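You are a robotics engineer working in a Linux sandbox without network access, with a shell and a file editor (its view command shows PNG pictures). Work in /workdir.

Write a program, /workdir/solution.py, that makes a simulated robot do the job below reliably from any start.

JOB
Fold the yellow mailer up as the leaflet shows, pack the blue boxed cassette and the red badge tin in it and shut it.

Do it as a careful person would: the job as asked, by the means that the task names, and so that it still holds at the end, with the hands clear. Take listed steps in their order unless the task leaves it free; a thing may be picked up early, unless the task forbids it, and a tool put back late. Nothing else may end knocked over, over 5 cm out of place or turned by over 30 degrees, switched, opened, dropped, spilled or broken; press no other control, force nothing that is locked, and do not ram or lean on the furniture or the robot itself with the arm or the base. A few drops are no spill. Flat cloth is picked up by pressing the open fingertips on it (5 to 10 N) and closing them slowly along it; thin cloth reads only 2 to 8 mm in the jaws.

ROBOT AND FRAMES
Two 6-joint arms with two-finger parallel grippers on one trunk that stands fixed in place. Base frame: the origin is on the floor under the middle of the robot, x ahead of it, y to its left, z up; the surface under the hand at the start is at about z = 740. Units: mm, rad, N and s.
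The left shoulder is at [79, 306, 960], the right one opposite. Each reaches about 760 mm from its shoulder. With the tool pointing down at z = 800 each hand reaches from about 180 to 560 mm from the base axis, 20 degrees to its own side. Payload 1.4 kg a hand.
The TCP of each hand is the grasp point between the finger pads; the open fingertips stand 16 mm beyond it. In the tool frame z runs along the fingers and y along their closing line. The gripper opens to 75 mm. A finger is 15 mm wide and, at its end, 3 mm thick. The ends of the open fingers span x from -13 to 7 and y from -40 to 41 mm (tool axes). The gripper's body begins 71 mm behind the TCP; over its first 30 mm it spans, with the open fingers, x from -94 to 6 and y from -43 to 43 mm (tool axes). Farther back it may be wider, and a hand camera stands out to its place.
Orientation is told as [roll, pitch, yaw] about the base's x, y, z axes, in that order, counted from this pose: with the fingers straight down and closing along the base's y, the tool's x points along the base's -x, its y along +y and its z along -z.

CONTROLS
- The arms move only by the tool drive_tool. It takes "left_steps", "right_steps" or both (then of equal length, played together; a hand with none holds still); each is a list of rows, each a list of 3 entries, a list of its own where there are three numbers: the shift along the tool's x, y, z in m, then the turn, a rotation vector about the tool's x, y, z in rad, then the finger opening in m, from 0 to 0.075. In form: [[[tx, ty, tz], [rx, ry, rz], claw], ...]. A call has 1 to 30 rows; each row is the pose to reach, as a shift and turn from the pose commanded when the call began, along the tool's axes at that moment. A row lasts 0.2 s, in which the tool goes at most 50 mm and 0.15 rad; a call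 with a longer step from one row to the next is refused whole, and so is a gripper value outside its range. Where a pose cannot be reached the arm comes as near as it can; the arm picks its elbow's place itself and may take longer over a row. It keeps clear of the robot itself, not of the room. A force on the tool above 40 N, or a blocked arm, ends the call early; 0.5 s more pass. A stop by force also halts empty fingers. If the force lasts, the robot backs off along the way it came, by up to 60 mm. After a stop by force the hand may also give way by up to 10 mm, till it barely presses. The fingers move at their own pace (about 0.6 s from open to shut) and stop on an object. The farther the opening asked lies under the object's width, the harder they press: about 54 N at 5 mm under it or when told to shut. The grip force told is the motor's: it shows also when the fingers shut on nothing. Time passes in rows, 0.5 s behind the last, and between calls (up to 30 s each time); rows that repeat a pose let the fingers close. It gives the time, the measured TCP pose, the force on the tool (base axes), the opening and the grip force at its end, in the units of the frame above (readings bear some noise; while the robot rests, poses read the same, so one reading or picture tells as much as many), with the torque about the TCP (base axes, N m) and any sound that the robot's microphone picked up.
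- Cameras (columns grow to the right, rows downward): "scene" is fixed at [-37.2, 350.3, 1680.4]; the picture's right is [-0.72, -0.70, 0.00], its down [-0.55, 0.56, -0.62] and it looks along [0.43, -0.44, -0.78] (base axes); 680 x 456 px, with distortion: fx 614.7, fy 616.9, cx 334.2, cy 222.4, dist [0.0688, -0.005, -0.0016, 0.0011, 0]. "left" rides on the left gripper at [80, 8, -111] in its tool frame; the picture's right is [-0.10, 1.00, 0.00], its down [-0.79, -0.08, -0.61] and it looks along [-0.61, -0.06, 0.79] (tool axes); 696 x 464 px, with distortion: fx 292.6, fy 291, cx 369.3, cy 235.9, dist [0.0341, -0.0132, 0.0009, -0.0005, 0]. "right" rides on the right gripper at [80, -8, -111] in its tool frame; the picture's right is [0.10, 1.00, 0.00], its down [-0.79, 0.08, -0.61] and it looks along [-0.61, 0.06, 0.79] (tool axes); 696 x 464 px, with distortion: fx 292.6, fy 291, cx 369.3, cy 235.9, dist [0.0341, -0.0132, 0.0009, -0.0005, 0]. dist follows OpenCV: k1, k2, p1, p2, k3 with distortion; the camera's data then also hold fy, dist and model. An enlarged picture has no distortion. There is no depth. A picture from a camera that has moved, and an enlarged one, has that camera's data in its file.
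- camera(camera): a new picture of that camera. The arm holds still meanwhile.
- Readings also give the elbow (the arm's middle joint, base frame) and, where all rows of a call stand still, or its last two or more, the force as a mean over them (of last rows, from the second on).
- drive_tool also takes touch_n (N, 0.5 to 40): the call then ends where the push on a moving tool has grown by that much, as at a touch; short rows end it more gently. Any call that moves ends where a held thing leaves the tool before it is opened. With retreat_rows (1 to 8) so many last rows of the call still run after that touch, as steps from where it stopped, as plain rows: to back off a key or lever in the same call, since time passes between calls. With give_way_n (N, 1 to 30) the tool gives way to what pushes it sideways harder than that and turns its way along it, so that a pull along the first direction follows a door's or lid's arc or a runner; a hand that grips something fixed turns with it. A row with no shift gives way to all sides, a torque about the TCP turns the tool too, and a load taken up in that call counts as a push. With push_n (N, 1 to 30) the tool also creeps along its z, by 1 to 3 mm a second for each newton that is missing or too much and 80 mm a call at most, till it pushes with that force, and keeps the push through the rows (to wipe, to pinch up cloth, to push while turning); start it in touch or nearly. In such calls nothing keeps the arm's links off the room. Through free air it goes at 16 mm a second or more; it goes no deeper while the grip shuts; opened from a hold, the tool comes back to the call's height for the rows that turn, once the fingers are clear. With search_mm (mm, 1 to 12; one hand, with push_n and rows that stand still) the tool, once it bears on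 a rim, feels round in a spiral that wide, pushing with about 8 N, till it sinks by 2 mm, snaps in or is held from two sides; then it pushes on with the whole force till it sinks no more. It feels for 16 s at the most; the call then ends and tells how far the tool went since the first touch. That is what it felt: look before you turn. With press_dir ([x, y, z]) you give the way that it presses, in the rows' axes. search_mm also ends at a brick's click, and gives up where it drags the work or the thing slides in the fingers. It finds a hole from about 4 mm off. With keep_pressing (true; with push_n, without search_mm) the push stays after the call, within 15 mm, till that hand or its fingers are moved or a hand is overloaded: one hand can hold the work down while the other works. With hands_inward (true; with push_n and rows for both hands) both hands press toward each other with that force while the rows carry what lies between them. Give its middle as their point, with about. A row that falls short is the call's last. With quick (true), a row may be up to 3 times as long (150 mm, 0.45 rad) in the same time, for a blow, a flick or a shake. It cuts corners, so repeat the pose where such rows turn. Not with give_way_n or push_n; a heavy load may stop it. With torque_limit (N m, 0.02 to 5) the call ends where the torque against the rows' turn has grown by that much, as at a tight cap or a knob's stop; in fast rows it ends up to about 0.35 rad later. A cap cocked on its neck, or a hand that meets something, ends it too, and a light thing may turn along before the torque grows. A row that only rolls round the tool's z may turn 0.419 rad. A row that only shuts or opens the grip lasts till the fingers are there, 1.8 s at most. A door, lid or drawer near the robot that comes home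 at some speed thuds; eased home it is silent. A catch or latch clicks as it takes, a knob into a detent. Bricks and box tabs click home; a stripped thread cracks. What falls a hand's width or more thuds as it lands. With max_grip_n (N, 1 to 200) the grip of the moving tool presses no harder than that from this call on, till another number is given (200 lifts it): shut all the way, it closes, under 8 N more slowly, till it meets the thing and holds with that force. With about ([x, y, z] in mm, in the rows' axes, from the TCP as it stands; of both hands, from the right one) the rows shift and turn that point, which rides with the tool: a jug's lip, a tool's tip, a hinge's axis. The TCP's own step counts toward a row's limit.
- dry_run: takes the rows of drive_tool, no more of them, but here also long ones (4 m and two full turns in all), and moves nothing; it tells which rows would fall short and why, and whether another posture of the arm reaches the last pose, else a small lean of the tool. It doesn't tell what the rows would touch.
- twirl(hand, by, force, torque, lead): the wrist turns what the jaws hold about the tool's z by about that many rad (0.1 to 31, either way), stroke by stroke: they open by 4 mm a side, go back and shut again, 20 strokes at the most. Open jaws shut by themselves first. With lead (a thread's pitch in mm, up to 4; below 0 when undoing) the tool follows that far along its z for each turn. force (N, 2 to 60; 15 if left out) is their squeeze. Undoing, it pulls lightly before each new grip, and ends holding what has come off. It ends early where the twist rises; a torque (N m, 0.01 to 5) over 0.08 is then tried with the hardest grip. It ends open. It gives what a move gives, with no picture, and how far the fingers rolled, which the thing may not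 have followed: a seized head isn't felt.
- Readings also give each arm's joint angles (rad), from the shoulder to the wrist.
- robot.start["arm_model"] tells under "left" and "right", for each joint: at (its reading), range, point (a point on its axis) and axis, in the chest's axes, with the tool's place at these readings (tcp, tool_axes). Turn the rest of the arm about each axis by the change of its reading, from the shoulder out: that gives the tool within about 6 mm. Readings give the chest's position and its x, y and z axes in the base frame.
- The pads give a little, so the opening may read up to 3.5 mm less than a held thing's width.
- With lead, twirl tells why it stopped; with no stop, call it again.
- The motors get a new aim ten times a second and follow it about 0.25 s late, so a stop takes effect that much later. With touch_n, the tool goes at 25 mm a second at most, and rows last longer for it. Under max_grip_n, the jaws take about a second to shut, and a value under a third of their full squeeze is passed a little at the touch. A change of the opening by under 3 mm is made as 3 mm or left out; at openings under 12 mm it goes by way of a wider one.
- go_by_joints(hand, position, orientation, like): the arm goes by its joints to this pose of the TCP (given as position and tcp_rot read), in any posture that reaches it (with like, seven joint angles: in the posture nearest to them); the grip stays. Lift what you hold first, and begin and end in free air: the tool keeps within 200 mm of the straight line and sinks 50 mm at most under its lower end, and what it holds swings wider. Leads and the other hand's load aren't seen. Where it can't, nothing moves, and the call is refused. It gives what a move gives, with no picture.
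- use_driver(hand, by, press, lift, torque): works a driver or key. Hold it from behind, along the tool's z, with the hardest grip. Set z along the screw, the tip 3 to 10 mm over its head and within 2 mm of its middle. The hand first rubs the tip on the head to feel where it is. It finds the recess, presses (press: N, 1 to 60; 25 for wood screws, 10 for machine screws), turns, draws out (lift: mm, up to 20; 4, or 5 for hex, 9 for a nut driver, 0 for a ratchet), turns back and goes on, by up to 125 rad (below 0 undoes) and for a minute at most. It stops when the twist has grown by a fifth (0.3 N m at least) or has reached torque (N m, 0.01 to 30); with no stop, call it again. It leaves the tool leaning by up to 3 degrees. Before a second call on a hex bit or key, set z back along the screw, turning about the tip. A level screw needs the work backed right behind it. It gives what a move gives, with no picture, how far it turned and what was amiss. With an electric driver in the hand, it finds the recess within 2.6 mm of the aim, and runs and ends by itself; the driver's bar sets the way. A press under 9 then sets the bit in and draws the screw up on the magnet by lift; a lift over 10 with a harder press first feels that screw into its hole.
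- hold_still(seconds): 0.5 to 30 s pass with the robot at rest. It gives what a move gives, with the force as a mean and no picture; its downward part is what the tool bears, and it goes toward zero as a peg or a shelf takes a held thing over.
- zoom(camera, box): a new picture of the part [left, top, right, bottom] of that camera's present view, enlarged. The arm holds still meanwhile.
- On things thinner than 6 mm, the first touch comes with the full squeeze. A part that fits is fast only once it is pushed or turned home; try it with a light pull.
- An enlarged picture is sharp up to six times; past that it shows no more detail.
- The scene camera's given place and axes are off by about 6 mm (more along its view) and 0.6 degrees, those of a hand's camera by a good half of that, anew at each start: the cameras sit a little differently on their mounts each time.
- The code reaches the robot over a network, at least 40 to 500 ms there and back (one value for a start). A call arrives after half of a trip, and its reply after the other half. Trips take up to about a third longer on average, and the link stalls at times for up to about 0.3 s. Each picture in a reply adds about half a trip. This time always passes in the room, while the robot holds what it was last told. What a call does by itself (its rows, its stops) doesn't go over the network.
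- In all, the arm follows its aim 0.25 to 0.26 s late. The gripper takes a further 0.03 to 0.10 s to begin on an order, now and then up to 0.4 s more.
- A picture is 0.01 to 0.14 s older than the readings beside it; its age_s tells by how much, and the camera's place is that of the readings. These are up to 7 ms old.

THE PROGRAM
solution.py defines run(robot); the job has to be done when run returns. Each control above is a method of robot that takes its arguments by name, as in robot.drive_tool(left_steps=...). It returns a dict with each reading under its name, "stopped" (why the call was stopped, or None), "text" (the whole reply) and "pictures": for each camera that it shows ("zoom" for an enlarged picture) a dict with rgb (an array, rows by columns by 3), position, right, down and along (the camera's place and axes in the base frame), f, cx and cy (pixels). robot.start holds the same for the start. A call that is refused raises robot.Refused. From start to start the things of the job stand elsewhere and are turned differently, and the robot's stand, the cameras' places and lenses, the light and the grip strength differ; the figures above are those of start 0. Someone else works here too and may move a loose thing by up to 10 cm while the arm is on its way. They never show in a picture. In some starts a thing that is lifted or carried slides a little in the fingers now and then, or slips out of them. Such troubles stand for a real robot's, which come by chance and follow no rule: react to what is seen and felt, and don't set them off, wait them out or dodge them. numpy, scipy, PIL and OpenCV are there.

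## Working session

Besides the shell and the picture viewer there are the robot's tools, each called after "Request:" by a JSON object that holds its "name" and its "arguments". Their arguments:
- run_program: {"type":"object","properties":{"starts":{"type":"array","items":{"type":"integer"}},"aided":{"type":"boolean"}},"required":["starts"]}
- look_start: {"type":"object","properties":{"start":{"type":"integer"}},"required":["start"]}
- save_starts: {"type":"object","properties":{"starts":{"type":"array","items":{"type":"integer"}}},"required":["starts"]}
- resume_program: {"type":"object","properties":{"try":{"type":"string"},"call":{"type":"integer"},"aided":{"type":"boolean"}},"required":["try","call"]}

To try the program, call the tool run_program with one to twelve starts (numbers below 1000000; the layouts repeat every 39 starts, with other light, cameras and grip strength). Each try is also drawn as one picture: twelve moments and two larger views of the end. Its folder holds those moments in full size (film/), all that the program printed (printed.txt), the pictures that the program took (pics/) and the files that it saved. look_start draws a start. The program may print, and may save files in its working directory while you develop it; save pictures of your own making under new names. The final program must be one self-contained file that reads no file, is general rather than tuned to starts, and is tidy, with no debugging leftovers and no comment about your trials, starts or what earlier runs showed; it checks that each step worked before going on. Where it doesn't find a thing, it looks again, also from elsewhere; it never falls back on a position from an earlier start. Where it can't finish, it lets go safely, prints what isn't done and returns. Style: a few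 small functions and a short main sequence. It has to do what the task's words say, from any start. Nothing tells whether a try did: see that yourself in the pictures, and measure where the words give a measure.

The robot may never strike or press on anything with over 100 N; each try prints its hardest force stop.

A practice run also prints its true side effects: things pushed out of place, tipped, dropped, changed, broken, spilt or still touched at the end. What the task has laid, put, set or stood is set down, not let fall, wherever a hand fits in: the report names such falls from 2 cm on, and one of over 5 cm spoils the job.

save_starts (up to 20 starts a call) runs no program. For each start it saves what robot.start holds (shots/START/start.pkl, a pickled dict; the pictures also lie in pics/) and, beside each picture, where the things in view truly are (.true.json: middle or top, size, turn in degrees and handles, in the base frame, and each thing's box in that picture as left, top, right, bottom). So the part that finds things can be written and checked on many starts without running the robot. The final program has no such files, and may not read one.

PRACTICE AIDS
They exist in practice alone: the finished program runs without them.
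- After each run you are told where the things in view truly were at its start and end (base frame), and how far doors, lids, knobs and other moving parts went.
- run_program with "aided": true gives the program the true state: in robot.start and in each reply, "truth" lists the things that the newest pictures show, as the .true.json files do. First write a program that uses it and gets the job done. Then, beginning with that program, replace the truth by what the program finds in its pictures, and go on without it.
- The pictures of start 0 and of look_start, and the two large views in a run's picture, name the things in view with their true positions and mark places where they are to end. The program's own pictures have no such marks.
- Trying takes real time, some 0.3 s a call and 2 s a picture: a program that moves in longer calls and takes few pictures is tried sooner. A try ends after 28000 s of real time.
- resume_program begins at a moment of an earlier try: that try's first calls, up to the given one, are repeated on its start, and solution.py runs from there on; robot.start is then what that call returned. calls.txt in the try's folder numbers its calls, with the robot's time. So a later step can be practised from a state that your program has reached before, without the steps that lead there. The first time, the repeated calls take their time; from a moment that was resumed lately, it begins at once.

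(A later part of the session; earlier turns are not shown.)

```bash
cd /workdir && cat dev/d_fold.py
```

```text
# ---------------------------------------------------------------- basic handling

REACH_OF_TIP = 4.5
PIVOT, CORNER_PIVOT = (0, 45, 0), (55, -10, 0)


def behind(radius, angle):
    """Where a fingertip is, seen along a crease, that holds a panel at this angle."""
    return polar(radius, angle) + polar(REACH_OF_TIP, angle - 90)


def stand_back(rig, *hands, out=180, height=160):
    """Takes hands to where they are out of the way and see the mailer."""
    spot = shift(*rig.world.box()[:3, 3])
    rig.swing(**{h: (pose_at(spot, h, (-40, out, height), lean=30, pitch=height / 4 - 35), 75) for h in hands})


def survey(rig, *cameras, moved=(5, 5, 2)):
    """Looks at the mailer, which may have moved by about so much (mm, mm, degrees)."""
    rig.world.doubt(np.arange(3), moved)
    if not rig.look(*cameras):
        raise Failed('the mailer does not look as it should')


def raised(hand, pose, height):
    """A pose above another. The higher it is, the more it leans toward the shoulder: the wrist needs that."""
    tip = carry(pose, (0, 0, TIP))
    axis = np.cross(Z, (60, 300 * SIDE[hand], 0) - tip)
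    return shift(z=height) @ turn(unit(axis), height * np.interp(np.linalg.norm(axis), (250, 350), (0, 0.14)), tip) @ pose


def come_down(rig, hand, pose, opening, height=90):
    """Brings a hand from above to just over a pose."""
    rig.swing(**{hand: (raised(hand, pose, height), opening)})
    rig.move(speed=30, rest=2, **{hand: shift(z=8) @ pose})
    rig.settle(hand, shift(z=8) @ pose)


def bear_down(rig, hand, force, **options):
    """Presses the fingertips on flat card, which also tells their true height."""
    rig.press(hand, force, **options)
    rig.world.touched(hand, rig.joints[hand], rig.gaps[hand], TABLE + 2 * HALF_CARD - force / 20)


def hold_down(rig, hand, pose, opening, force=22, height=90):
    come_down(rig, hand, pose, opening, height)
    bear_down(rig, hand, force, keep_pressing=True)


def let_up(rig, *hands, height=100):
    rig.move(speed=35, rest=1, **{h: raised(h, rig.aim(h), height) for h in hands})
    for hand in hands:
        rig.rebase(hand)


def follow(rig, move, *hands):
    """Takes note of a move of the mailer and looks where it has got to."""
    box = move @ rig.world.box()
    rig.world.doubt(np.arange(3), (12, 12, 6), (*box[:2, 3], rotvec(box)[2]))
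    stand_back(rig, *hands)
    survey(rig, *hands)


def touching(hand, point):
    """The pose with the fingertips at a point, as upright as the reach allows."""
    lean = np.interp(-SIDE[hand] * point[1], (-100, 180), (0, 34))
    return pose_at(shift(*point), hand, (0, 0, 0), lean=lean, pitch=np.interp(point[0], (370, 600), (0, 32)))


def shove(rig, hand, force, points, **options):
    """Slides pressed fingertips through points, and then eases their sideways pull."""
    aim = carry(rig.aim(hand), (1.5, 0, TIP))
    for point in [*points, points[-1], points[-1]]:
        to_go = (point - rig.tip(hand)) * (1, 1, 0)
        if np.linalg.norm(to_go) > 6:
            aim = np.maximum(aim + to_go, (300, -600, 0))
            rig.press(hand, force, touching(hand, aim), rest=1, speed=20)
    rig.press(hand, 6, touching(hand, np.r_[rig.tip(hand)[:2], aim[2]]), rest=1, **options)


def plan_turn(box, pivot, by, hand):
    """Where on the blank's rim a fingertip pulls it farthest about the pivot, and by how much."""
    rim, side = (EDGE_BEYOND < 0) & (EDGE_OWNER > 0), SIDE[hand]
    points = carry(box, EDGE_POINTS[rim] + 4 * EDGE_NORMALS[rim]) - HALF_CARD * Z
    radii = np.linalg.norm(points - pivot, axis=1)
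    outward = (points - pivot) / radii[:, None]
    ways = side * np.cross(Z, outward)
    squareness = -np.sum(ways * (EDGE_NORMALS[rim] @ box[:3, :3].T), 1)

    def on_card(ahead, out):
        return panel_at(carry(inv(box), points + ahead * ways + out * outward)) >= 0
    usable = (radii > 110) & (squareness > 0.33)
    for out in (-8, 0, 8):
        usable &= ~on_card(-14, out) & np.any([on_card(ahead, out) for ahead in (8, 16, 24, 32, 40)], 0)
    angles = np.linspace(0, by, 19)
    x, y, _ = np.array([carry(turn(Z, a, pivot), points) for a in angles]).T
    within = (x > max(310, pivot[0] - 90)) & (side * (y - pivot[1]) > 55) & (np.hypot(x - 60, y - 300 * side) < 560)
    steps = within.cumprod(1).sum(1) * usable
    best = np.argmax((steps - 1).clip(0) * (radii + 300) * squareness)
    if steps[best] < 2:
        raise Failed('no edge of the blank can be reached')
    return points[best], radii[best], angles[steps[best] - 1]


def turn_blank(rig, hand, by):
    """Turns the flat blank about the other hand's fingertips by pulling on its rim."""
    pivot = rig.tip(OTHER[hand])
    point, radius, by = plan_turn(rig.world.box(), pivot, by, hand)

    def place(angle, lead):
        return carry(turn(Z, angle + SIDE[hand] * np.degrees(lead / radius), pivot), point)
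    come_down(rig, hand, touching(hand, place(0, -14)), 0, 70)
    rig.press(hand, 6)
    rig.world.touched(hand, rig.joints[hand], 0, TABLE - 0.3)
    trace('turn', by, 'at', carry(inv(rig.world.box()), point))
    shove(rig, hand, 6, [place(a, 9) for a in np.linspace(0, by, 2 + int(abs(by) / 18))[1:]])
    let_up(rig, hand, height=70)
    return turn(Z, by, pivot)


def drag_blank(rig, hand, by):
    shove(rig, hand, 10, [rig.tip(hand) + by + 5 * unit(by)], keep_pressing=True)
    return shift(*by)


def slide_blank(rig, goal):
    """Brings the flat blank to a place: one hand drags it and is the pivot about which the other turns it."""
    holder = None
    for _ in range(18):
        now = rig.world.box()
        by = rotvec(goal @ inv(now))[2]
        pivot = carry(now, CORNER_PIVOT if by < -105 else PIVOT)
        off = carry(goal, PIVOT) - pivot
        distance = np.linalg.norm(off)
        if distance < 18 and abs(by) < 7:
            return let_up(rig, holder) if holder else None
        hand = 'left' if by <= -7 or distance > 90 else 'right' if by >= 7 else holder or 'left'
        if hand == holder and np.linalg.norm((rig.tip(hand) - pivot)[:2]) < 40:
            move = drag_blank(rig, hand, off) if distance >= 18 else turn_blank(rig, OTHER[hand], by)
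            follow(rig, move, OTHER[hand])
            continue
        if holder:
            let_up(rig, holder, height=70)
        stand_back(rig, OTHER[hand])
        hold_down(rig, hand, touching(hand, pivot), 0, 7, 70)
        survey(rig, OTHER[hand])
        holder = hand
    raise Failed('the blank does not follow the fingers')


def is_at(rig, goal, within=(20, 8)):
    return all(np.less(apart(rig.world.box(), goal), within))


def turn_box(rig, goal):
    """Takes the mailer by its upright front wall to a new place."""
    if is_at(rig, goal):
        return
    now, tilt = rig.world.box(), 90 - rig.world.angle('front')
    out, height = polar(42, 90 - tilt)
    grip = pose_at(now @ turn(Z, 180), 'right', (-35, -54 - out, height), lean=-tilt)
    stand_back(rig, 'left', out=350)
    come_down(rig, 'right', grip, 40, 200)
    rig.move(rest=6, max_grip_n=30, right=(grip, 0))
    by, middle = rotvec(goal @ inv(now))[2], now[:3, 3]
    moves = [shift(*(goal[:3, 3] - middle) * part + 2 * Z) @ turn(Z, by * part, middle) for part in np.linspace(0, 1, 7)]
    rig.move(speed=15, rest=1, right=[m @ grip for m in moves] + [goal @ inv(now) @ grip])
    rig.move(rest=3, right=(rig.aim('right'), 40))
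    rig.move(right=raised('right', rig.aim('right'), 100))
    follow(rig, goal @ inv(now), *HANDS)
    if not is_at(rig, goal, (30, 10)):
        raise Failed('the mailer slipped from the fingers')


def pinch_up(rig, name, ahead, roll=50):
    """Gives a flat flap a first bend: one fingertip presses inside its crease, the other lifts its edge."""
    hand, world = 'right', rig.world
    _, crease, axis, outline = PANELS[name]
    outward = np.cross(Z, axis)
    width = (outline @ outward[:2]).max() - crease @ outward

    def pinch(angle, opening):
        spot = rig.spot()
        inside = carry(inv(spot) @ world.box(), crease - 8 * outward)[1] * SIDE[hand]
        return pose_at(spot, hand, (ahead, inside, HALF_CARD), lean=-np.sign(inside) * angle,
                       finger=-np.sign(inside) * opening / 2)
    rig.swing(**{hand: (raised(hand, pinch(-2.4, 75), 60), 75)})
    survey(rig, hand, moved=(2, 2, 0.5))
    come_down(rig, hand, pinch(-2.4, 75), 75, 25)
    lag = rig.aim(hand) @ inv(pinch(-2.4, 75))
    rig.press(hand, 20, rest=8)
    rig.move(rest=8, max_grip_n=14, **{hand: (lag @ pinch(-2.4, width + 8), width - 12)})
    rig.press(hand, 20, [lag @ pinch(a, width + 8) for a in (-1.8, -1.2, -0.6, 0, 0.5, 1, 2, 3, 5, 8)], rest=0)
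    rig.press(hand, 20, [lag @ pinch(a, width + 6) for a in np.linspace(14, roll, 7)], rest=0)
    rig.move(rest=3, **{hand: (shift(z=10) @ lag @ pinch(roll, 75), 75)})
    rig.move(**{hand: [shift(z=45) @ lag @ pinch(roll / 2, 75), raised(hand, lag @ pinch(0, 75), 80)]})
    rig.rebase(hand)
    world.expect(name, max(20, world.angle(name)), 10)
    survey(rig, hand)


def lift_flaps(rig, goal, flaps):
    """With the blank at a place, gives flaps (name: how far ahead they are pinched) a first bend."""
    for name, ahead in flaps.items():
        for _ in range(5):
            if rig.world.angle(name) > 18:
                break
            if not is_at(rig, goal, (30, 10)):
                slide_blank(rig, goal)
            stand_back(rig, 'left', out=400 if ('inner', 1) in flaps else 300)
            pinch_up(rig, name, ahead)
        if rig.world.angle(name) <= 18:
            raise Failed('a flap does not come up')


# ---------------------------------------------------------------- front and back walls

def bend_wall(rig, name, hand, angle):
    """Pushes the front or the back wall over to an angle while the other hand holds the base down."""
    world, holder = rig.world, OTHER[hand]
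    stand_back(rig, *HANDS, height=160 if name == 'back' else 240)
    if name == 'back':
        hold_down(rig, holder, pose_at(rig.spot(), holder, (-30, 18, 0), lean=25), 0, 18)
    else:
        come_down(rig, holder, pose_at(rig.spot(), holder, (-30, -12, 30)), 0, 210)
        rig.move(rest=1, **{holder: pose_at(rig.spot(), holder, (-30, 15, 8))})
        bear_down(rig, holder, 18, keep_pressing=True)
    survey(rig, hand, moved=(8, 8, 2))
    spot, now = rig.spot(), world.angle(name)

    def tip(place):
        return pose_at(spot, hand, (-30, 54 + place[0], place[1]), lean=50)

    def push(*places, speed=14):
        rig.move(speed=speed, rest=1, **{hand: [tip(p) for p in places]})

    def begin_at(place):
        rig.swing(**{hand: (raised(hand, tip(np.add(place, (20, 0))), 50), 0)})
        rig.move(**{hand: tip(place)})
        rig.settle(hand, tip(place))
    if name == 'front':
        begin_at((72, 11) if now < 45 else behind(50, now - 25))
        push((50, 11) if now < 45 else behind(50, now), behind(48, max(now, 40)))
    else:
        begin_at((235, 9))
        if now < 20:
            arc = [polar(r, a) for r, a in ((178, 32), (176, 50), (173, 70), (170, 95))]
            push((205, 9), (198, 45), (172, 50), *arc)
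            push(*arc[::-1], (200, 70), (200, 14), speed=30)
        push((100, 14), behind(50, 35), behind(50, 60))
    push(*[behind(50, a) for a in np.linspace(80, angle, 6)])
    rig.settle(hand, tip(behind(50, angle)), gain=1)
    rig.wait(20)
    watch(rig, 'bent', hand)
    push(*[behind(50, a) for a in np.linspace(angle, 65, 6)[1:]], (90, 50), speed=20)
    world.expect(name, 0.67 * angle - 12, 6)
    for side in (1, -1):
        world.expect((name + ' ear', side), -15, 12)
    if name == 'back':
        world.expect('lid', -12, 10)
        world.doubt(2 + NAMES.index('tuck'), 8)
    else:
        rig.move(**{holder: pose_at(spot, holder, (-30, -12, 40))})
    let_up(rig, holder, height=100 if name == 'back' else 200)
    stand_back(rig, *HANDS, height=240)
    survey(rig, *HANDS)


def set_crease(rig, name, bend, angle, least, aim):
    """Bends a crease further and further till it stays beyond the least angle by itself."""
    for _ in range(3):
        if rig.world.angle(name) > least:
            return
        bend(angle)
        if rig.world.angle(name) > 45:
            angle = min(angle + (aim - rig.world.angle(name)) / 0.7, 172)
    if rig.world.angle(name) <= least:
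        raise Failed('a crease springs back')


def raise_wall(rig, name, hand):
    set_crease(rig, name, lambda angle: bend_wall(rig, name, hand, angle), 152, 79, 86)


# ---------------------------------------------------------------- ears and side walls

MAILER_SIDE = {'left': -1, 'right': 1}


def hold_base(rig, hand):
    hold_down(rig, hand, pose_at(rig.spot(), hand, (-20, 8, 0), lean=25, pitch=15), 0, 18, 100)


def release_base(rig, hand):
    let_up(rig, hand, height=100)
    rig.move(speed=40, **{hand: shift(y=130 * SIDE[hand]) @ rig.aim(hand)})
    stand_back(rig, hand)


def bend_ear(rig, hand, wall, angle):
    """Turns an ear in to an angle with the closed fingers."""
    spot, end = rig.spot(), 1 if wall == 'back' else -1
    name = (wall + ' ear', MAILER_SIDE[hand])

    def tip(radius, turned, height=20):
        out, inward = behind(radius, turned)
        swung = np.interp(turned, (70, 135), (0, 1)) * (end > 0)
        return pose_at(spot, hand, (end * (56 - inward), 80 + out, height), lean=47 - 3 * swung,
                       pitch=22 * (end > 0) * (1 - swung), yaw=-50 * swung)
    first = rig.world.angle(name) - 35
    rig.swing(**{hand: (shift(y=SIDE[hand] * 70) @ tip(45, first, 70), 0)})
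    rig.move(**{hand: tip(45, first, 11)})
    rig.move(speed=12, rest=1, **{hand: [tip(np.interp(a, (20, 70), (42, 38)), a, np.interp(a, (20, 70), (11, 20)))
                                         for a in np.linspace(first + 20, angle, 9)]})
    rig.settle(hand, tip(38, angle), gain=1)
    rig.wait(12)
    watch(rig, 'bent', hand)
    rig.move(speed=14, **{hand: [tip(34, 135, 24), tip(30, 110, 32), tip(30, 85, 40), tip(30, 60, 48),
                                 shift(y=SIDE[hand] * 60) @ tip(45, 50, 80)]})
    rig.world.expect(name, 0.63 * angle - 10, 12)
    rig.world.doubt(2 + NAMES.index(wall), 3)
    stand_back(rig, hand)
    survey(rig, hand, moved=(3, 3, 2))


def fold_ears(rig, hand):
    ears = {wall: (wall + ' ear', MAILER_SIDE[hand]) for wall in ('front', 'back')}
    if min(map(rig.world.angle, ears.values())) > 62:
        return
    hold_base(rig, OTHER[hand])
    survey(rig, hand)
    for wall, name in ears.items():
        set_crease(rig, name, lambda angle: bend_ear(rig, hand, wall, angle), 155, 62, 85)
    release_base(rig, OTHER[hand])


def hold_ears(rig, hand):
    """Nips the ears of one side and slides down them, which draws the back and the front wall upright."""
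    starts = [pose_at(rig.spot(), hand, (ahead, 80, height), pitch=22) for ahead, height in ((18, 22), (-14, 18), (0, 14))]
    come_down(rig, hand, shift(z=-8) @ starts[0], 60, 110)
    lag = rig.aim(hand) @ inv(starts[0])
    for k, start in enumerate(starts):
        if k:
            rig.move(rest=2, **{hand: [shift(z=10) @ rig.aim(hand), (shift(z=10) @ rig.aim(hand), 24)]})
            rig.move(speed=12, rest=1, **{hand: lag @ start})
        rig.move(rest=7, max_grip_n=15, **{hand: (lag @ start, 0)})
        rig.move(speed=4, rest=2, **{hand: shift(z=TABLE - 4 - carry(start, (0, 0, TIP))[2]) @ lag @ start})
    rig.press(hand, 15, keep_pressing=True)
    watch(rig, 'nipped', hand)
    for name in ('front', 'back', ('front ear', MAILER_SIDE[hand]), ('back ear', MAILER_SIDE[hand])):
        rig.world.expect(name, 89, 5)
    survey(rig, OTHER[hand], moved=(5, 5, 2))


# The inner fingertip's distance from the middle and its height, the hand's lean, and its opening.
LIFT = [(220, 8, 45, 0), (176, 6, 50, 0), (152, 6, 55, 0), (149, 20, 57, 0), (134, 30, 60, 0), (118, 37, 62, 0),
        (102, 44, 64, 0), (84, 47, 65, 0)]
OVER = [(84, 78, 65, 0), (70, 77, 65, 0)]
WIPE = [(60, 75, 60, 0), (54, 68, 44, 0)]
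AWAY = [(70, 92, 55, 0), (130, 100, 45, 0), (180, 50, 45, 0)]
CREASE = [(65, 81, 65, 38), (51, 73, 45, 38), (51, 58, 45, 37), (52, 47, 45, 39)]
ROLL = [(51, 32, 30, 34), (51, 16, 14, 33), (51, 0, 2, 33)]
SQUEEZE = [(69, 11, 0, 16), (76, 8, 0, 8.5), (76, -2, 0, 8.5)]


def along_strip(rig, hand, rows, pitch):
    return [(pose_at(rig.spot(), hand, (pitch / 1.5 - 19, out, height), lean=lean, pitch=pitch, finger=-opening / 2), opening)
            for out, height, lean, opening in rows]


def iron_top(rig, hand):
    """Lifts a side strip and wipes over its narrow top, whose outer crease would not bend by itself."""
    lift, over, wipe, away = (along_strip(rig, hand, rows, 10) for rows in (LIFT, OVER, WIPE, AWAY))
    rig.swing(**{hand: (raised(hand, lift[0][0], 80), 0)})
    rig.move(**{hand: lift[0]})
    rig.settle(hand, lift[0][0])
    for name, angle in (('outer', 45), ('top', 35), ('inner', 40)):
        rig.world.expect((name, MAILER_SIDE[hand]), max(angle, rig.world.angle((name, MAILER_SIDE[hand]))), 15)
    rig.move(speed=8, **{hand: lift[1:]})
    rig.move(speed=8, rest=1, **{hand: over})
    watch(rig, 'over', hand)
    rig.press(hand, 22, wipe, speed=1.5, rest=30)
    watch(rig, 'ironed', hand)
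    rig.rebase(hand)
    rig.move(speed=12, **{hand: away})


def roll_side(rig, hand, loosen=False):
    """Rolls a side strip over the ears: the inner finger folds, the outer one backs the wall."""
    spot, side, holder = rig.spot(), MAILER_SIDE[hand], OTHER[hand]
    crease, roll, squeeze = (along_strip(rig, hand, rows, 25) for rows in (CREASE, ROLL, SQUEEZE))
    iron_top(rig, hand)
    rig.move(speed=8, **{hand: along_strip(rig, hand, LIFT[3:], 10) + crease[:2]})
    watch(rig, 'raised', hand)
    if loosen:
        rig.press(holder, 15, (rig.aim(holder), 16), rest=4, keep_pressing=True)
    rig.move(speed=5, rest=1, **{hand: crease[2:]})
    watch(rig, 'bent', hand)
    rig.press(hand, 12, rest=29)
    rig.rebase(hand)
    rig.clicks = 0
    rig.world.expect(('inner', side), 65, 15)
    rig.move(speed=6, rest=1, **{hand: roll})
    rig.move(speed=2, rest=6, max_grip_n=200, **{hand: squeeze})
    watch(rig, 'squeezed', hand)
    if not 6 < rig.gaps[hand] < 11:
        raise Failed('the inner wall does not come down')
    wall = rig.tip(hand)
    rig.move(rest=3, **{hand: (rig.aim(hand), 30)})
    press_home(rig, hand, shift(*wall[:2], TABLE + 66) @ frame(spot[:3, :3]))
    rig.world.lock('front', 'back', *[(name, side) for name in ('outer', 'top', 'inner', 'front ear', 'back ear')])
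    let_up(rig, hand, height=50)
    stand_back(rig, hand)
    survey(rig, hand, moved=(4, 4, 2))


def press_home(rig, hand, top):
    """Presses on the top of a rolled wall till both of its tabs have clicked into their slots."""
    for ahead in (0, -26, 22):
        pose = pose_at(top, hand, (ahead, 0, 0), pitch=25)
        rig.move(rest=3, **{hand: [shift(z=22) @ pose, (shift(z=22) @ pose, 0)]})
        rig.move(rest=1, **{hand: shift(z=6) @ pose})
        rig.settle(hand, shift(z=6) @ pose, within=1.5)
        rig.press(hand, 20, rest=10)
        watch(rig, f'pressed {rig.clicks}', hand)
        if rig.clicks >= 2:
            return
        let_up(rig, hand, height=22)
    raise Failed('the tabs do not click into their slots')


def hold_wall(rig, hand, ahead=-24, height=22):
    """Holds the box by a finished side wall."""
    come_down(rig, hand, pose_at(rig.spot(), hand, (ahead, 80, height), pitch=28), 32, 97 - height)
    rig.move(rest=6, max_grip_n=40, **{hand: (rig.aim(hand), 0)})
    if not 5 < rig.gaps[hand] < 14:
        raise Failed('the fingers missed the wall')
    rig.press(hand, 10, keep_pressing=True)
    survey(rig, OTHER[hand], moved=(4, 4, 2))


def release_wall(rig, hand):
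    rig.move(rest=3, **{hand: (rig.aim(hand), 32)})
    let_up(rig, hand, height=75)
    stand_back(rig, hand)


def roll_right(rig):
    if ('inner', 1) not in rig.world.locked:
        hold_ears(rig, 'left')
        roll_side(rig, 'right', loosen=True)
        let_up(rig, 'left', height=100)
        stand_back(rig, 'left')


def roll_left(rig):
    if ('inner', -1) not in rig.world.locked:
        hold_wall(rig, 'right')
        roll_side(rig, 'left')
        release_wall(rig, 'right')
```

```bash
cd /workdir && cat dev/e_pack.py dev/f_main.py
```

```text
# ---------------------------------------------------------------- tin and cassette

PICKER = {'cassette': 'left', 'tin': 'right'}
FLOOR = TABLE + 2 * HALF_CARD


def aside(rig, hand):
    """A pose that leaves all the room in front of the robot to the other arm."""
    return pose_at(shift(330, 0, TABLE), hand, (0, 370, 170), lean=10, pitch=10), 75


def seek(rig, name):
    """Finds the tin or the cassette from close above it, if need be after looking from elsewhere."""
    hand = PICKER[name]
    rig.swing(**{OTHER[hand]: aside(rig, OTHER[hand])})
    lookouts = [(x, SIDE[hand] * y) for y in (300, 470, 170) for x in (340, 470)]
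    last = rig.places.get(name)
    for _ in range(12):
        x, y = lookouts.pop(0) if last is None else last[:2, 3]
        rig.swing(**{hand: (raised(hand, pose_at(shift(max(x - 25, 300), y, TABLE), hand, (0, 0, 0)), 135), 75)})
        overlap, posture, last = find_thing(rig.world, rig.view(hand), name)
        trace('seek', name, round(overlap, 2), posture, None if last is None else (last[:2, 3], rotvec(last)[2:]), truly(name))
        if overlap > 0.7 and np.linalg.norm(last[:2, 3] - (x, y)) < 40:
            rig.places[name] = last
            return posture, last
        if overlap < 0.3:
            last = None
            if not lookouts:
                break
    raise Failed(f'the {name} is not to be seen')


def take(rig, name, grip, width):
    """Shuts the fingers from above on the tin or the cassette; grip gives the pose for the place where it is."""
    hand = PICKER[name]
    for _ in range(3):
        posture, place = seek(rig, name)
        come_down(rig, hand, shift(z=22) @ grip(place), 75, 55)
        overlap, _, there = find_thing(rig.world, rig.view(hand), name)
        trace('closer', name, round(overlap, 2), None if there is None else (there[:2, 3], rotvec(there)[2:]), truly(name))
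        if overlap > 0.3 and apart(there, place)[0] < 18:
            break
        let_up(rig, hand, height=55)
    rig.move(speed=12, rest=1, **{hand: shift(z=-30) @ rig.aim(hand)})
    rig.settle(hand, grip(place))
    rig.move(rest=8, max_grip_n=25, **{hand: (rig.aim(hand), 0)})
    watch(rig, 'grasped', hand)
    if abs(rig.gaps[hand] - width) > 4:
        raise Failed(f'the fingers missed the {name}')
    rig.carrying = name
    return grip(place)


def is_packed(rig, name, height):
    """Looks from above whether the tin or the cassette lies flat in the box."""
    hand = PICKER[name]
    rig.swing(**{hand: (pose_at(rig.spot(), hand, (-22, 10, 125), lean=-12, yaw=90), 75)})
    overlap, posture, place = find_thing(rig.world, rig.view(hand), name, height)
    trace('packed?', name, round(overlap, 2), posture, None if place is None else (place[:2, 3], rotvec(place)[2:]), truly(name))
    rig.move(**{hand: shift(y=110 * SIDE[hand]) @ rig.aim(hand)})
    stand_back(rig, hand)
    survey(rig, hand)
    return overlap > 0.45 and posture == 'flat' and all(abs(carry(inv(rig.world.box()), place[:3, 3]))[:2] < (60, 40))


def tin_grip(place, yaw=50):
    return pose_at(place, 'right', (0, 0, 5), yaw=yaw)


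def park_tin(rig, beyond):
    """Moves the tin to the right where it takes up room that the folding needs."""
    if seek(rig, 'tin')[1][1, 3] < beyond + 15:
        return
    take(rig, 'tin', tin_grip, 49)
    start, move = rig.aim('right'), shift(y=beyond - rig.places['tin'][1, 3])
    rig.move(speed=15, rest=1, right=[shift(z=10) @ start, shift(z=10) @ move @ start, move @ start])
    rig.carrying, rig.places['tin'] = None, move @ rig.places['tin']
    rig.move(rest=3, right=(move @ start, 75))
    rig.move(right=shift(z=80) @ move @ start)
    if seek(rig, 'tin')[1][1, 3] > beyond + 20:
        raise Failed('the tin slipped from the fingers')


def carry_box(rig, goal):
    """Takes the box by its right wall to a new place."""
    if is_at(rig, goal, (14, 6)):
        return
    hold_wall(rig, 'right')
    rig.swing(left=aside(rig, 'left'))
    rig.rebase('right')
    move, grip = goal @ inv(rig.world.box()), rig.aim('right')
    rig.move(speed=15, rest=1, right=[shift(z=5) @ grip, shift(z=5) @ move @ grip, shift(z=-2) @ move @ grip])
    rig.move(rest=3, right=(rig.aim('right'), 32))
    rig.move(right=raised('right', rig.aim('right'), 75))
    follow(rig, move, *HANDS)
    if not is_at(rig, goal, (22, 8)):
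        raise Failed('the box slipped from the fingers')


def pack_cassette(rig):
    """Stands the cassette on its edge at the back wall and lets it down flat along the front finger."""
    hand = 'left'
    if rig.places['cassette'] is None and is_packed(rig, 'cassette', FLOOR):
        return
    grip, spot = take(rig, 'cassette', lambda place: pose_at(place, hand, (0, 0, 54), yaw=90), 16), rig.spot()
    rig.places['cassette'] = None

    def standing(ahead, height, tilt):
        return spot @ shift(ahead, 0, height) @ turn(Y, -tilt) @ pose_at(np.eye(4), hand, (0, 0, 46), yaw=90)

    def letting(ahead, height, tilt, opening):
        return pose_at(spot, hand, (ahead, 0, height), lean=-tilt, yaw=90, finger=-opening / 2), opening
    rig.move(speed=15, left=[shift(z=30) @ grip, raised(hand, grip, 75), standing(5, 78, 12)])
    rig.settle(hand, standing(5, 78, 12))
    rig.move(speed=10, rest=1, left=[standing(22, 40, 20), standing(34, 14, 25), standing(42, 10, 25)])
    rig.press(hand, 4, rest=6)
    watch(rig, 'stood', hand)
    rig.rebase(hand)
    rig.carrying = None
    rig.move(speed=4, rest=1, left=[letting(13, 42, 25, 20), letting(-2, 33, 18, 40), letting(-18, 26, 10, 48),
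                                    letting(-33, 24, 2, 50)])
    rig.move(left=[letting(-26, 70, 5, 50), letting(-36, 110, 12, 50)])
    if not is_packed(rig, 'cassette', FLOOR):
        raise Failed('the cassette does not lie flat in the box')


def pack_tin(rig):
    hand = 'right'
    if rig.places['tin'] is None and is_packed(rig, 'tin', FLOOR + 17):
        return
    grip, rig.places['tin'] = take(rig, 'tin', tin_grip, 49), None
    goal = tin_grip(rig.spot() @ shift(3, 0, HALF_CARD + 17), 90)
    rig.move(speed=20, right=[shift(z=30) @ grip, raised(hand, grip, 80), shift(-5, 0, 62) @ goal])
    rig.settle(hand, shift(-5, 0, 62) @ goal)
    rig.move(speed=10, rest=1, right=shift(z=6) @ goal)
    rig.press(hand, 4, rest=6)
    watch(rig, 'stood', hand)
    rig.carrying = None
    rig.move(rest=4, right=(rig.aim(hand), 62))
    let_up(rig, hand, height=80)
    if not is_packed(rig, 'tin', FLOOR + 17):
        raise Failed('the tin is not in the box')


# ---------------------------------------------------------------- the lid

CUP = 45


def lid_spot(rig):
    """Like spot, but on the lid's crease with z along the lid."""
    return rig.world.panels()['lid'] @ shift(y=114.8) @ turn(X, -90) @ turn(Z, 90)


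def wing_pose(spot, hand, out, forward, opening, turned=0):
    """The pose with the front fingertip so far out from a wing's crease and in front of the lid."""
    swung = turn(Z, SIDE[hand] * turned, (0, 72 * SIDE[hand], 0))
    return pose_at(spot @ swung, hand, (-forward, 72 + out, 52), yaw=90, pitch=65, finger=-opening / 2), opening


def twist_wing(rig, hand):
    """Gives a wing its first bend between both fingers, so that the loose lid is not pushed away."""
    spot = lid_spot(rig)
    rig.swing(**{hand: wing_pose(spot, hand, 85, 25, 50)})
    rig.move(speed=15, rest=1, **{hand: wing_pose(spot, hand, 14, 25, 50)})
    rig.move(rest=4, **{hand: wing_pose(spot, hand, 14, 3, 6)})
    rig.move(speed=8, rest=15, **{hand: [wing_pose(spot, hand, 14, 3, 6, a) for a in np.linspace(15, 100, 7)]})
    watch(rig, 'twisted', hand)
    rig.move(speed=12, **{hand: [wing_pose(spot, hand, 18, 12, 30, 75), wing_pose(spot, hand, 25, 20, 45, 45),
                                 wing_pose(spot, hand, 85, 20, 45, 35)]})
    rig.world.expect(('wing', MAILER_SIDE[hand]), 45, 10)
    rig.world.doubt(2 + NAMES.index('lid'), 4)
    stand_back(rig, hand)
    survey(rig, hand, moved=(3, 3, 1))


def squeeze_wing(rig, hand, gap):
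    """Pushes a wing round with the front finger and squeezes it against the lid, which the other finger backs."""
    spot, name = lid_spot(rig), ('wing', MAILER_SIDE[hand])

    def holding(radius, angle):
        out, forward = behind(radius, angle)
        return wing_pose(spot, hand, out, forward, max(forward, 0) + 16)
    first = rig.world.angle(name) - 25
    rig.swing(**{hand: holding(85, min(first, 25))})
    rig.move(speed=15, **{hand: holding(42, first)})
    rig.settle(hand, holding(42, first)[0])
    rig.move(speed=8, rest=1, **{hand: [holding(np.interp(a, (30, 90), (42, 36)), a) for a in np.linspace(first, 135, 8)[1:]]})
    rig.settle(hand, holding(36, 135)[0], gain=1)
    lag = rig.aim(hand) @ inv(holding(36, 135)[0])
    rig.move(speed=5, rest=6, max_grip_n=30, **{hand: (lag @ wing_pose(spot, hand, -33, gap - 1.5, gap)[0], gap)})
    rig.wait(10)
    watch(rig, 'squeezed', hand)
    rig.move(speed=10, **{hand: [holding(36, a) for a in (135, 110, 85)] + [wing_pose(spot, hand, 90, 36, 56)]})
    rig.world.expect(name, 98, 8)
    rig.world.doubt(2 + NAMES.index('lid'), 8)
    stand_back(rig, hand)
    survey(rig, hand, moved=(4, 4, 2))


def fold_wing(rig, hand):
    name = ('wing', MAILER_SIDE[hand])
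    if rig.world.angle(name) > 88:
        return
    hold_wall(rig, OTHER[hand], -34, 36)
    for _ in range(3):
        if rig.world.angle(name) < 25:
            twist_wing(rig, hand)
    set_crease(rig, name, lambda angle: squeeze_wing(rig, hand, 3 + 33 * np.sin(np.radians(angle))), 164, 88, 98)
    release_wall(rig, OTHER[hand])


def back_up(rig, hand):
    """Sets the closed fingertips behind the back wall, under the open lid."""
    def tip(ahead, out, height, tilt=22):
        place = rig.spot() @ shift(ahead, SIDE[hand] * out, height) @ turn(Y, tilt) @ turn(X, -58 * SIDE[hand])
        return pose_at(place, hand, (0, 0, 0), yaw=35)
    rig.swing(**{hand: (tip(60, 160, 100, 0), 0)})
    rig.move(**{hand: [tip(75, 120, 35, 12), tip(75, 70, 24), tip(75, 33, 24)]})
    rig.settle(hand, tip(75, 33, 24))
    rig.move(speed=8, rest=2, **{hand: shift(x=-20) @ rig.aim(hand)})


def on_lid(lid, along, off=0):
    """A point by the lid, seen from the side: ahead of the box's middle, and up."""
    return (54, 60.8) + polar(along, 90 + lid) + polar(off, lid)


def cupping(spot, point, tilt, yaw, opening, finger=-0.5):
    """The left hand's pose with its front fingertip at a point, tilted toward the robot."""
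    place = spot @ shift(point[0], -18, point[1]) @ turn(Y, -tilt) @ turn(X, -14)
    return pose_at(place, 'left', (0, 0, 0), yaw=yaw, finger=finger * opening), opening


def guiding(spot, lid, tuck, tilt, yaw, opening):
    """The pose that holds lid and tuck flap at these angles.

    At first the front finger's slope bears on the flap's rim; later its tip is on the flap and the other on the lid.
    """
    slope, crease = lid + tuck, on_lid(lid, 104.7)
    if slope < 100:
        point = crease + polar(55.7, 90 + slope) - polar(11, 90 + max(slope, 72)) + polar(1.4, slope) + polar(6, tilt)
    else:
        along = (CUP * np.cos(np.radians(max(lid - tilt, 0))) - 2) / np.sin(np.radians(tuck))
        point = crease + polar(1.4, slope) + polar(along, 90 + slope)
    return cupping(spot, point, tilt, yaw, opening)


def tuck_in(rig):
    """Folds the tuck flap and brings lid and flap down between the left fingers, while the right ones back the box."""
    back_up(rig, 'right')
    survey(rig, 'left', moved=(5, 5, 3))
    backing = shift(*rig.tip('right') - carry(rig.aim('right'), (1.5, 0, TIP)) - X) @ rig.aim('right')
    spot, lid, tuck = rig.spot(), rig.world.angle('lid') + rig.world.angle('back') - 90, rig.world.angle('tuck')
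    corners = np.array([(lid, tuck, 34, 128, 36), (lid, 92, 34, 128, 36), (-10, 102, 26, 112, 55), (8, 102, -2, 90, 72),
                        (22, 104, 0, 90, CUP), (45, 112, 12, 90, CUP), (68, 119, 18, 90, CUP)])
    corners[:, 0] = np.maximum(corners[:, 0], lid)
    path = np.concatenate([np.linspace(a, b, n + 1)[1:] for a, b, n in zip(corners, corners[1:], (5, 3, 3, 3, 4, 4))])
    first = guiding(spot, *corners[0])[0]
    rig.swing(left=(shift(-20, 15, 35) @ first, 36))
    rig.move(left=shift(z=15) @ first)
    rig.settle('left', shift(z=15) @ first)
    rig.world.expect('lid', 15, 15)
    rig.world.expect('tuck', 62, 10)
    rig.track([guiding(spot, *row) for row in path],
              [(shift(*np.interp(row[0], (-22, -5), (0, 1)) * np.array([0, 16, 28])) @ backing, 0) for row in path])
    watch(rig, 'cupped', 'left')


def shut_lid(rig):
    if rig.world.angle('lid') > 80:
        return
    stand_back(rig, *HANDS)
    survey(rig, *HANDS, moved=(3, 3, 1))
    tuck_in(rig)
    spot = rig.spot()
    rig.move(speed=6, rest=1, left=[cupping(spot, on_lid(a, 62, 0), tilt, 90, 70, 0.5) for a, tilt in ((78, 6), (87, 0))])
    watch(rig, 'low', 'left')
    rig.press('left', 12, rest=50)
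    watch(rig, 'shut', 'left')
    let_up(rig, 'left', height=60)
    backing = rig.aim('right')
    rig.move(right=[shift(20, -40, 0) @ backing, shift(10, -120, 30) @ turn(Y, -15, rig.tip('right')) @ backing])
    rig.world.expect('lid', 90, 6)
    rig.world.expect('tuck', 88, 6)
    stand_back(rig, *HANDS)
    rig.wait(5)
    survey(rig, *HANDS)
    if rig.world.angle('lid') <= 80:
        raise Failed('the lid does not stay shut')


# ---------------------------------------------------------------- the job

def find_mailer(rig):
    """Looks for the mailer with both hands, if need be from other places and all over the table."""
    rig.world.doubt(np.arange(3), (8, 8, 4))
    for out, height in ((180, 160), (260, 230), (130, 200)):
        stand_back(rig, *HANDS, out=out, height=height)
        views = [rig.view(hand) for hand in HANDS]
        if rig.world.locate(views):
            return
        rig.world.search(views + [rig.view('scene')], 200, 180)
        if rig.world.locate(views):
            return
    raise Failed('the mailer is not to be seen')


def look_round(rig):
    """Finds the things, and learns the arms' errors by looking at the blank from several poses."""
    world, views = rig.world, [rig.view(camera, rig.robot.start) for camera in ('scene', *HANDS)]
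    world.x[0] = 400
    world.search(views, 200, 180)
    if not world.locate(views):
        find_mailer(rig)
    for name in PICKER:
        overlap, _, place = max((find_thing(world, view, name) for view in views), key=lambda match: match[0])
        rig.places[name] = place if overlap > 0.3 else None
    for lean, yaw, out, height in ((0, 10, 130, 125), (25, 70, 140, 100), (-5, 0, 125, 90)):
        rig.swing(**{h: pose_at(shift(*world.box()[:3, 3]), h, (-20, out, height), lean=lean) @ turn(Z, SIDE[h] * yaw)
                     for h in HANDS})
        views = [rig.view(hand) for hand in HANDS]
        for view in views:
            world.fit_fingertips(view)
        if not world.locate(views):
            find_mailer(rig)
        trace('calibrated', world.x[19:31], world.x[31:43])


def make_room(rig):
    """Chooses where to work: on the table, within reach and clear of the cassette's stand."""
    stand, tin = (seek(rig, name)[1][:2, 3] for name in PICKER)
    ahead = max(375, min(rig.world.x[0], tin[0]) - 25)
    middle, last = min(-110, stand[1] - 375), min(-55, stand[1] - 405)
    for name, (x, y, yaw) in {'strips': (ahead - 45, middle, -90), 'walls': (ahead, middle + 45, 180),
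                              'sides': (min(ahead, 395), last, -90), 'packing': (385, min(0, stand[1] - 235), -90),
                              'lid': (385, 0, -90)}.items():
        rig.places[name] = shift(x, y, TABLE + HALF_CARD) @ turn(Z, yaw)
    park_tin(rig, min(middle - 300, last - 280))
    find_mailer(rig)


def let_go(rig):
    """Sets down what is carried, opens the fingers and draws both hands back."""
    rig.command = dict(rig.joints)
    carried, rig.carrying = rig.carrying, None
    if carried and rig.gaps[PICKER[carried]] > 10:
        hand = PICKER[carried]
        rig.move(speed=5, touch_n=6, **{hand: shift(z=TABLE - rig.tip(hand)[2]) @ rig.aim(hand)})
    for hand in sorted(HANDS, key=lambda hand: hand == rig.holder):
        rig.move(rest=3, **{hand: (rig.aim(hand), min(rig.gaps[hand] + 22, 75) if rig.gaps[hand] > 1 else 0)})
        if rig.tip(hand)[2] < TABLE + 130:
            rig.move(speed=15, **{hand: between(raised(hand, rig.aim(hand), 100), rig.aim(hand) @ shift(z=-100), 0.5)})
        rig.rebase(hand)


STEPS = [
    ('finding the things', look_round),
    ('making room', make_room),
    ('lifting the side strips', lambda rig: lift_flaps(rig, rig.places['strips'], {('inner', 1): 0, ('inner', -1): 0})),
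    ('lifting the ends', lambda rig: lift_flaps(rig, rig.places['walls'], {'front': -35, 'tuck': -10})),
    ('raising the back wall', lambda rig: raise_wall(rig, 'back', 'right')),
    ('raising the front wall', lambda rig: raise_wall(rig, 'front', 'left')),
    ('turning the mailer', lambda rig: turn_box(rig, rig.places['sides'])),
    ('turning in the left ears', lambda rig: fold_ears(rig, 'left')),
    ('turning in the right ears', lambda rig: fold_ears(rig, 'right')),
    ('rolling the right wall', roll_right),
    ('rolling the left wall', roll_left),
    ('moving the box', lambda rig: carry_box(rig, rig.places['packing'])),
    ('packing the cassette', pack_cassette),
    ('packing the tin', pack_tin),
    ('moving the box to the middle', lambda rig: carry_box(rig, rig.places['lid'])),
    ('bending the left wing', lambda rig: fold_wing(rig, 'left')),
    ('bending the right wing', lambda rig: fold_wing(rig, 'right')),
    ('shutting the lid', shut_lid)]


def attempt(rig, step):
    """Does a step, a few times over if it fails. Gives what went wrong last, or None."""
    problem = None
    for _ in range(5):
        try:
            if problem:
                let_go(rig)
                find_mailer(rig)
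            return step(rig)
        except (Failed, rig.robot.Refused) as error:
            problem = str(error)
            trace('PROBLEM', problem, where())
    return problem


def run(robot):
    rig = Rig(robot)
    for k, (name, step) in enumerate(STEPS):
        trace('STEP', name)
        problem = attempt(rig, step)
        if problem:
            attempt(rig, let_go)
            print(f'Stopped: {problem}. Not done:', ', '.join(name for name, _ in STEPS[k:]))
            return
```

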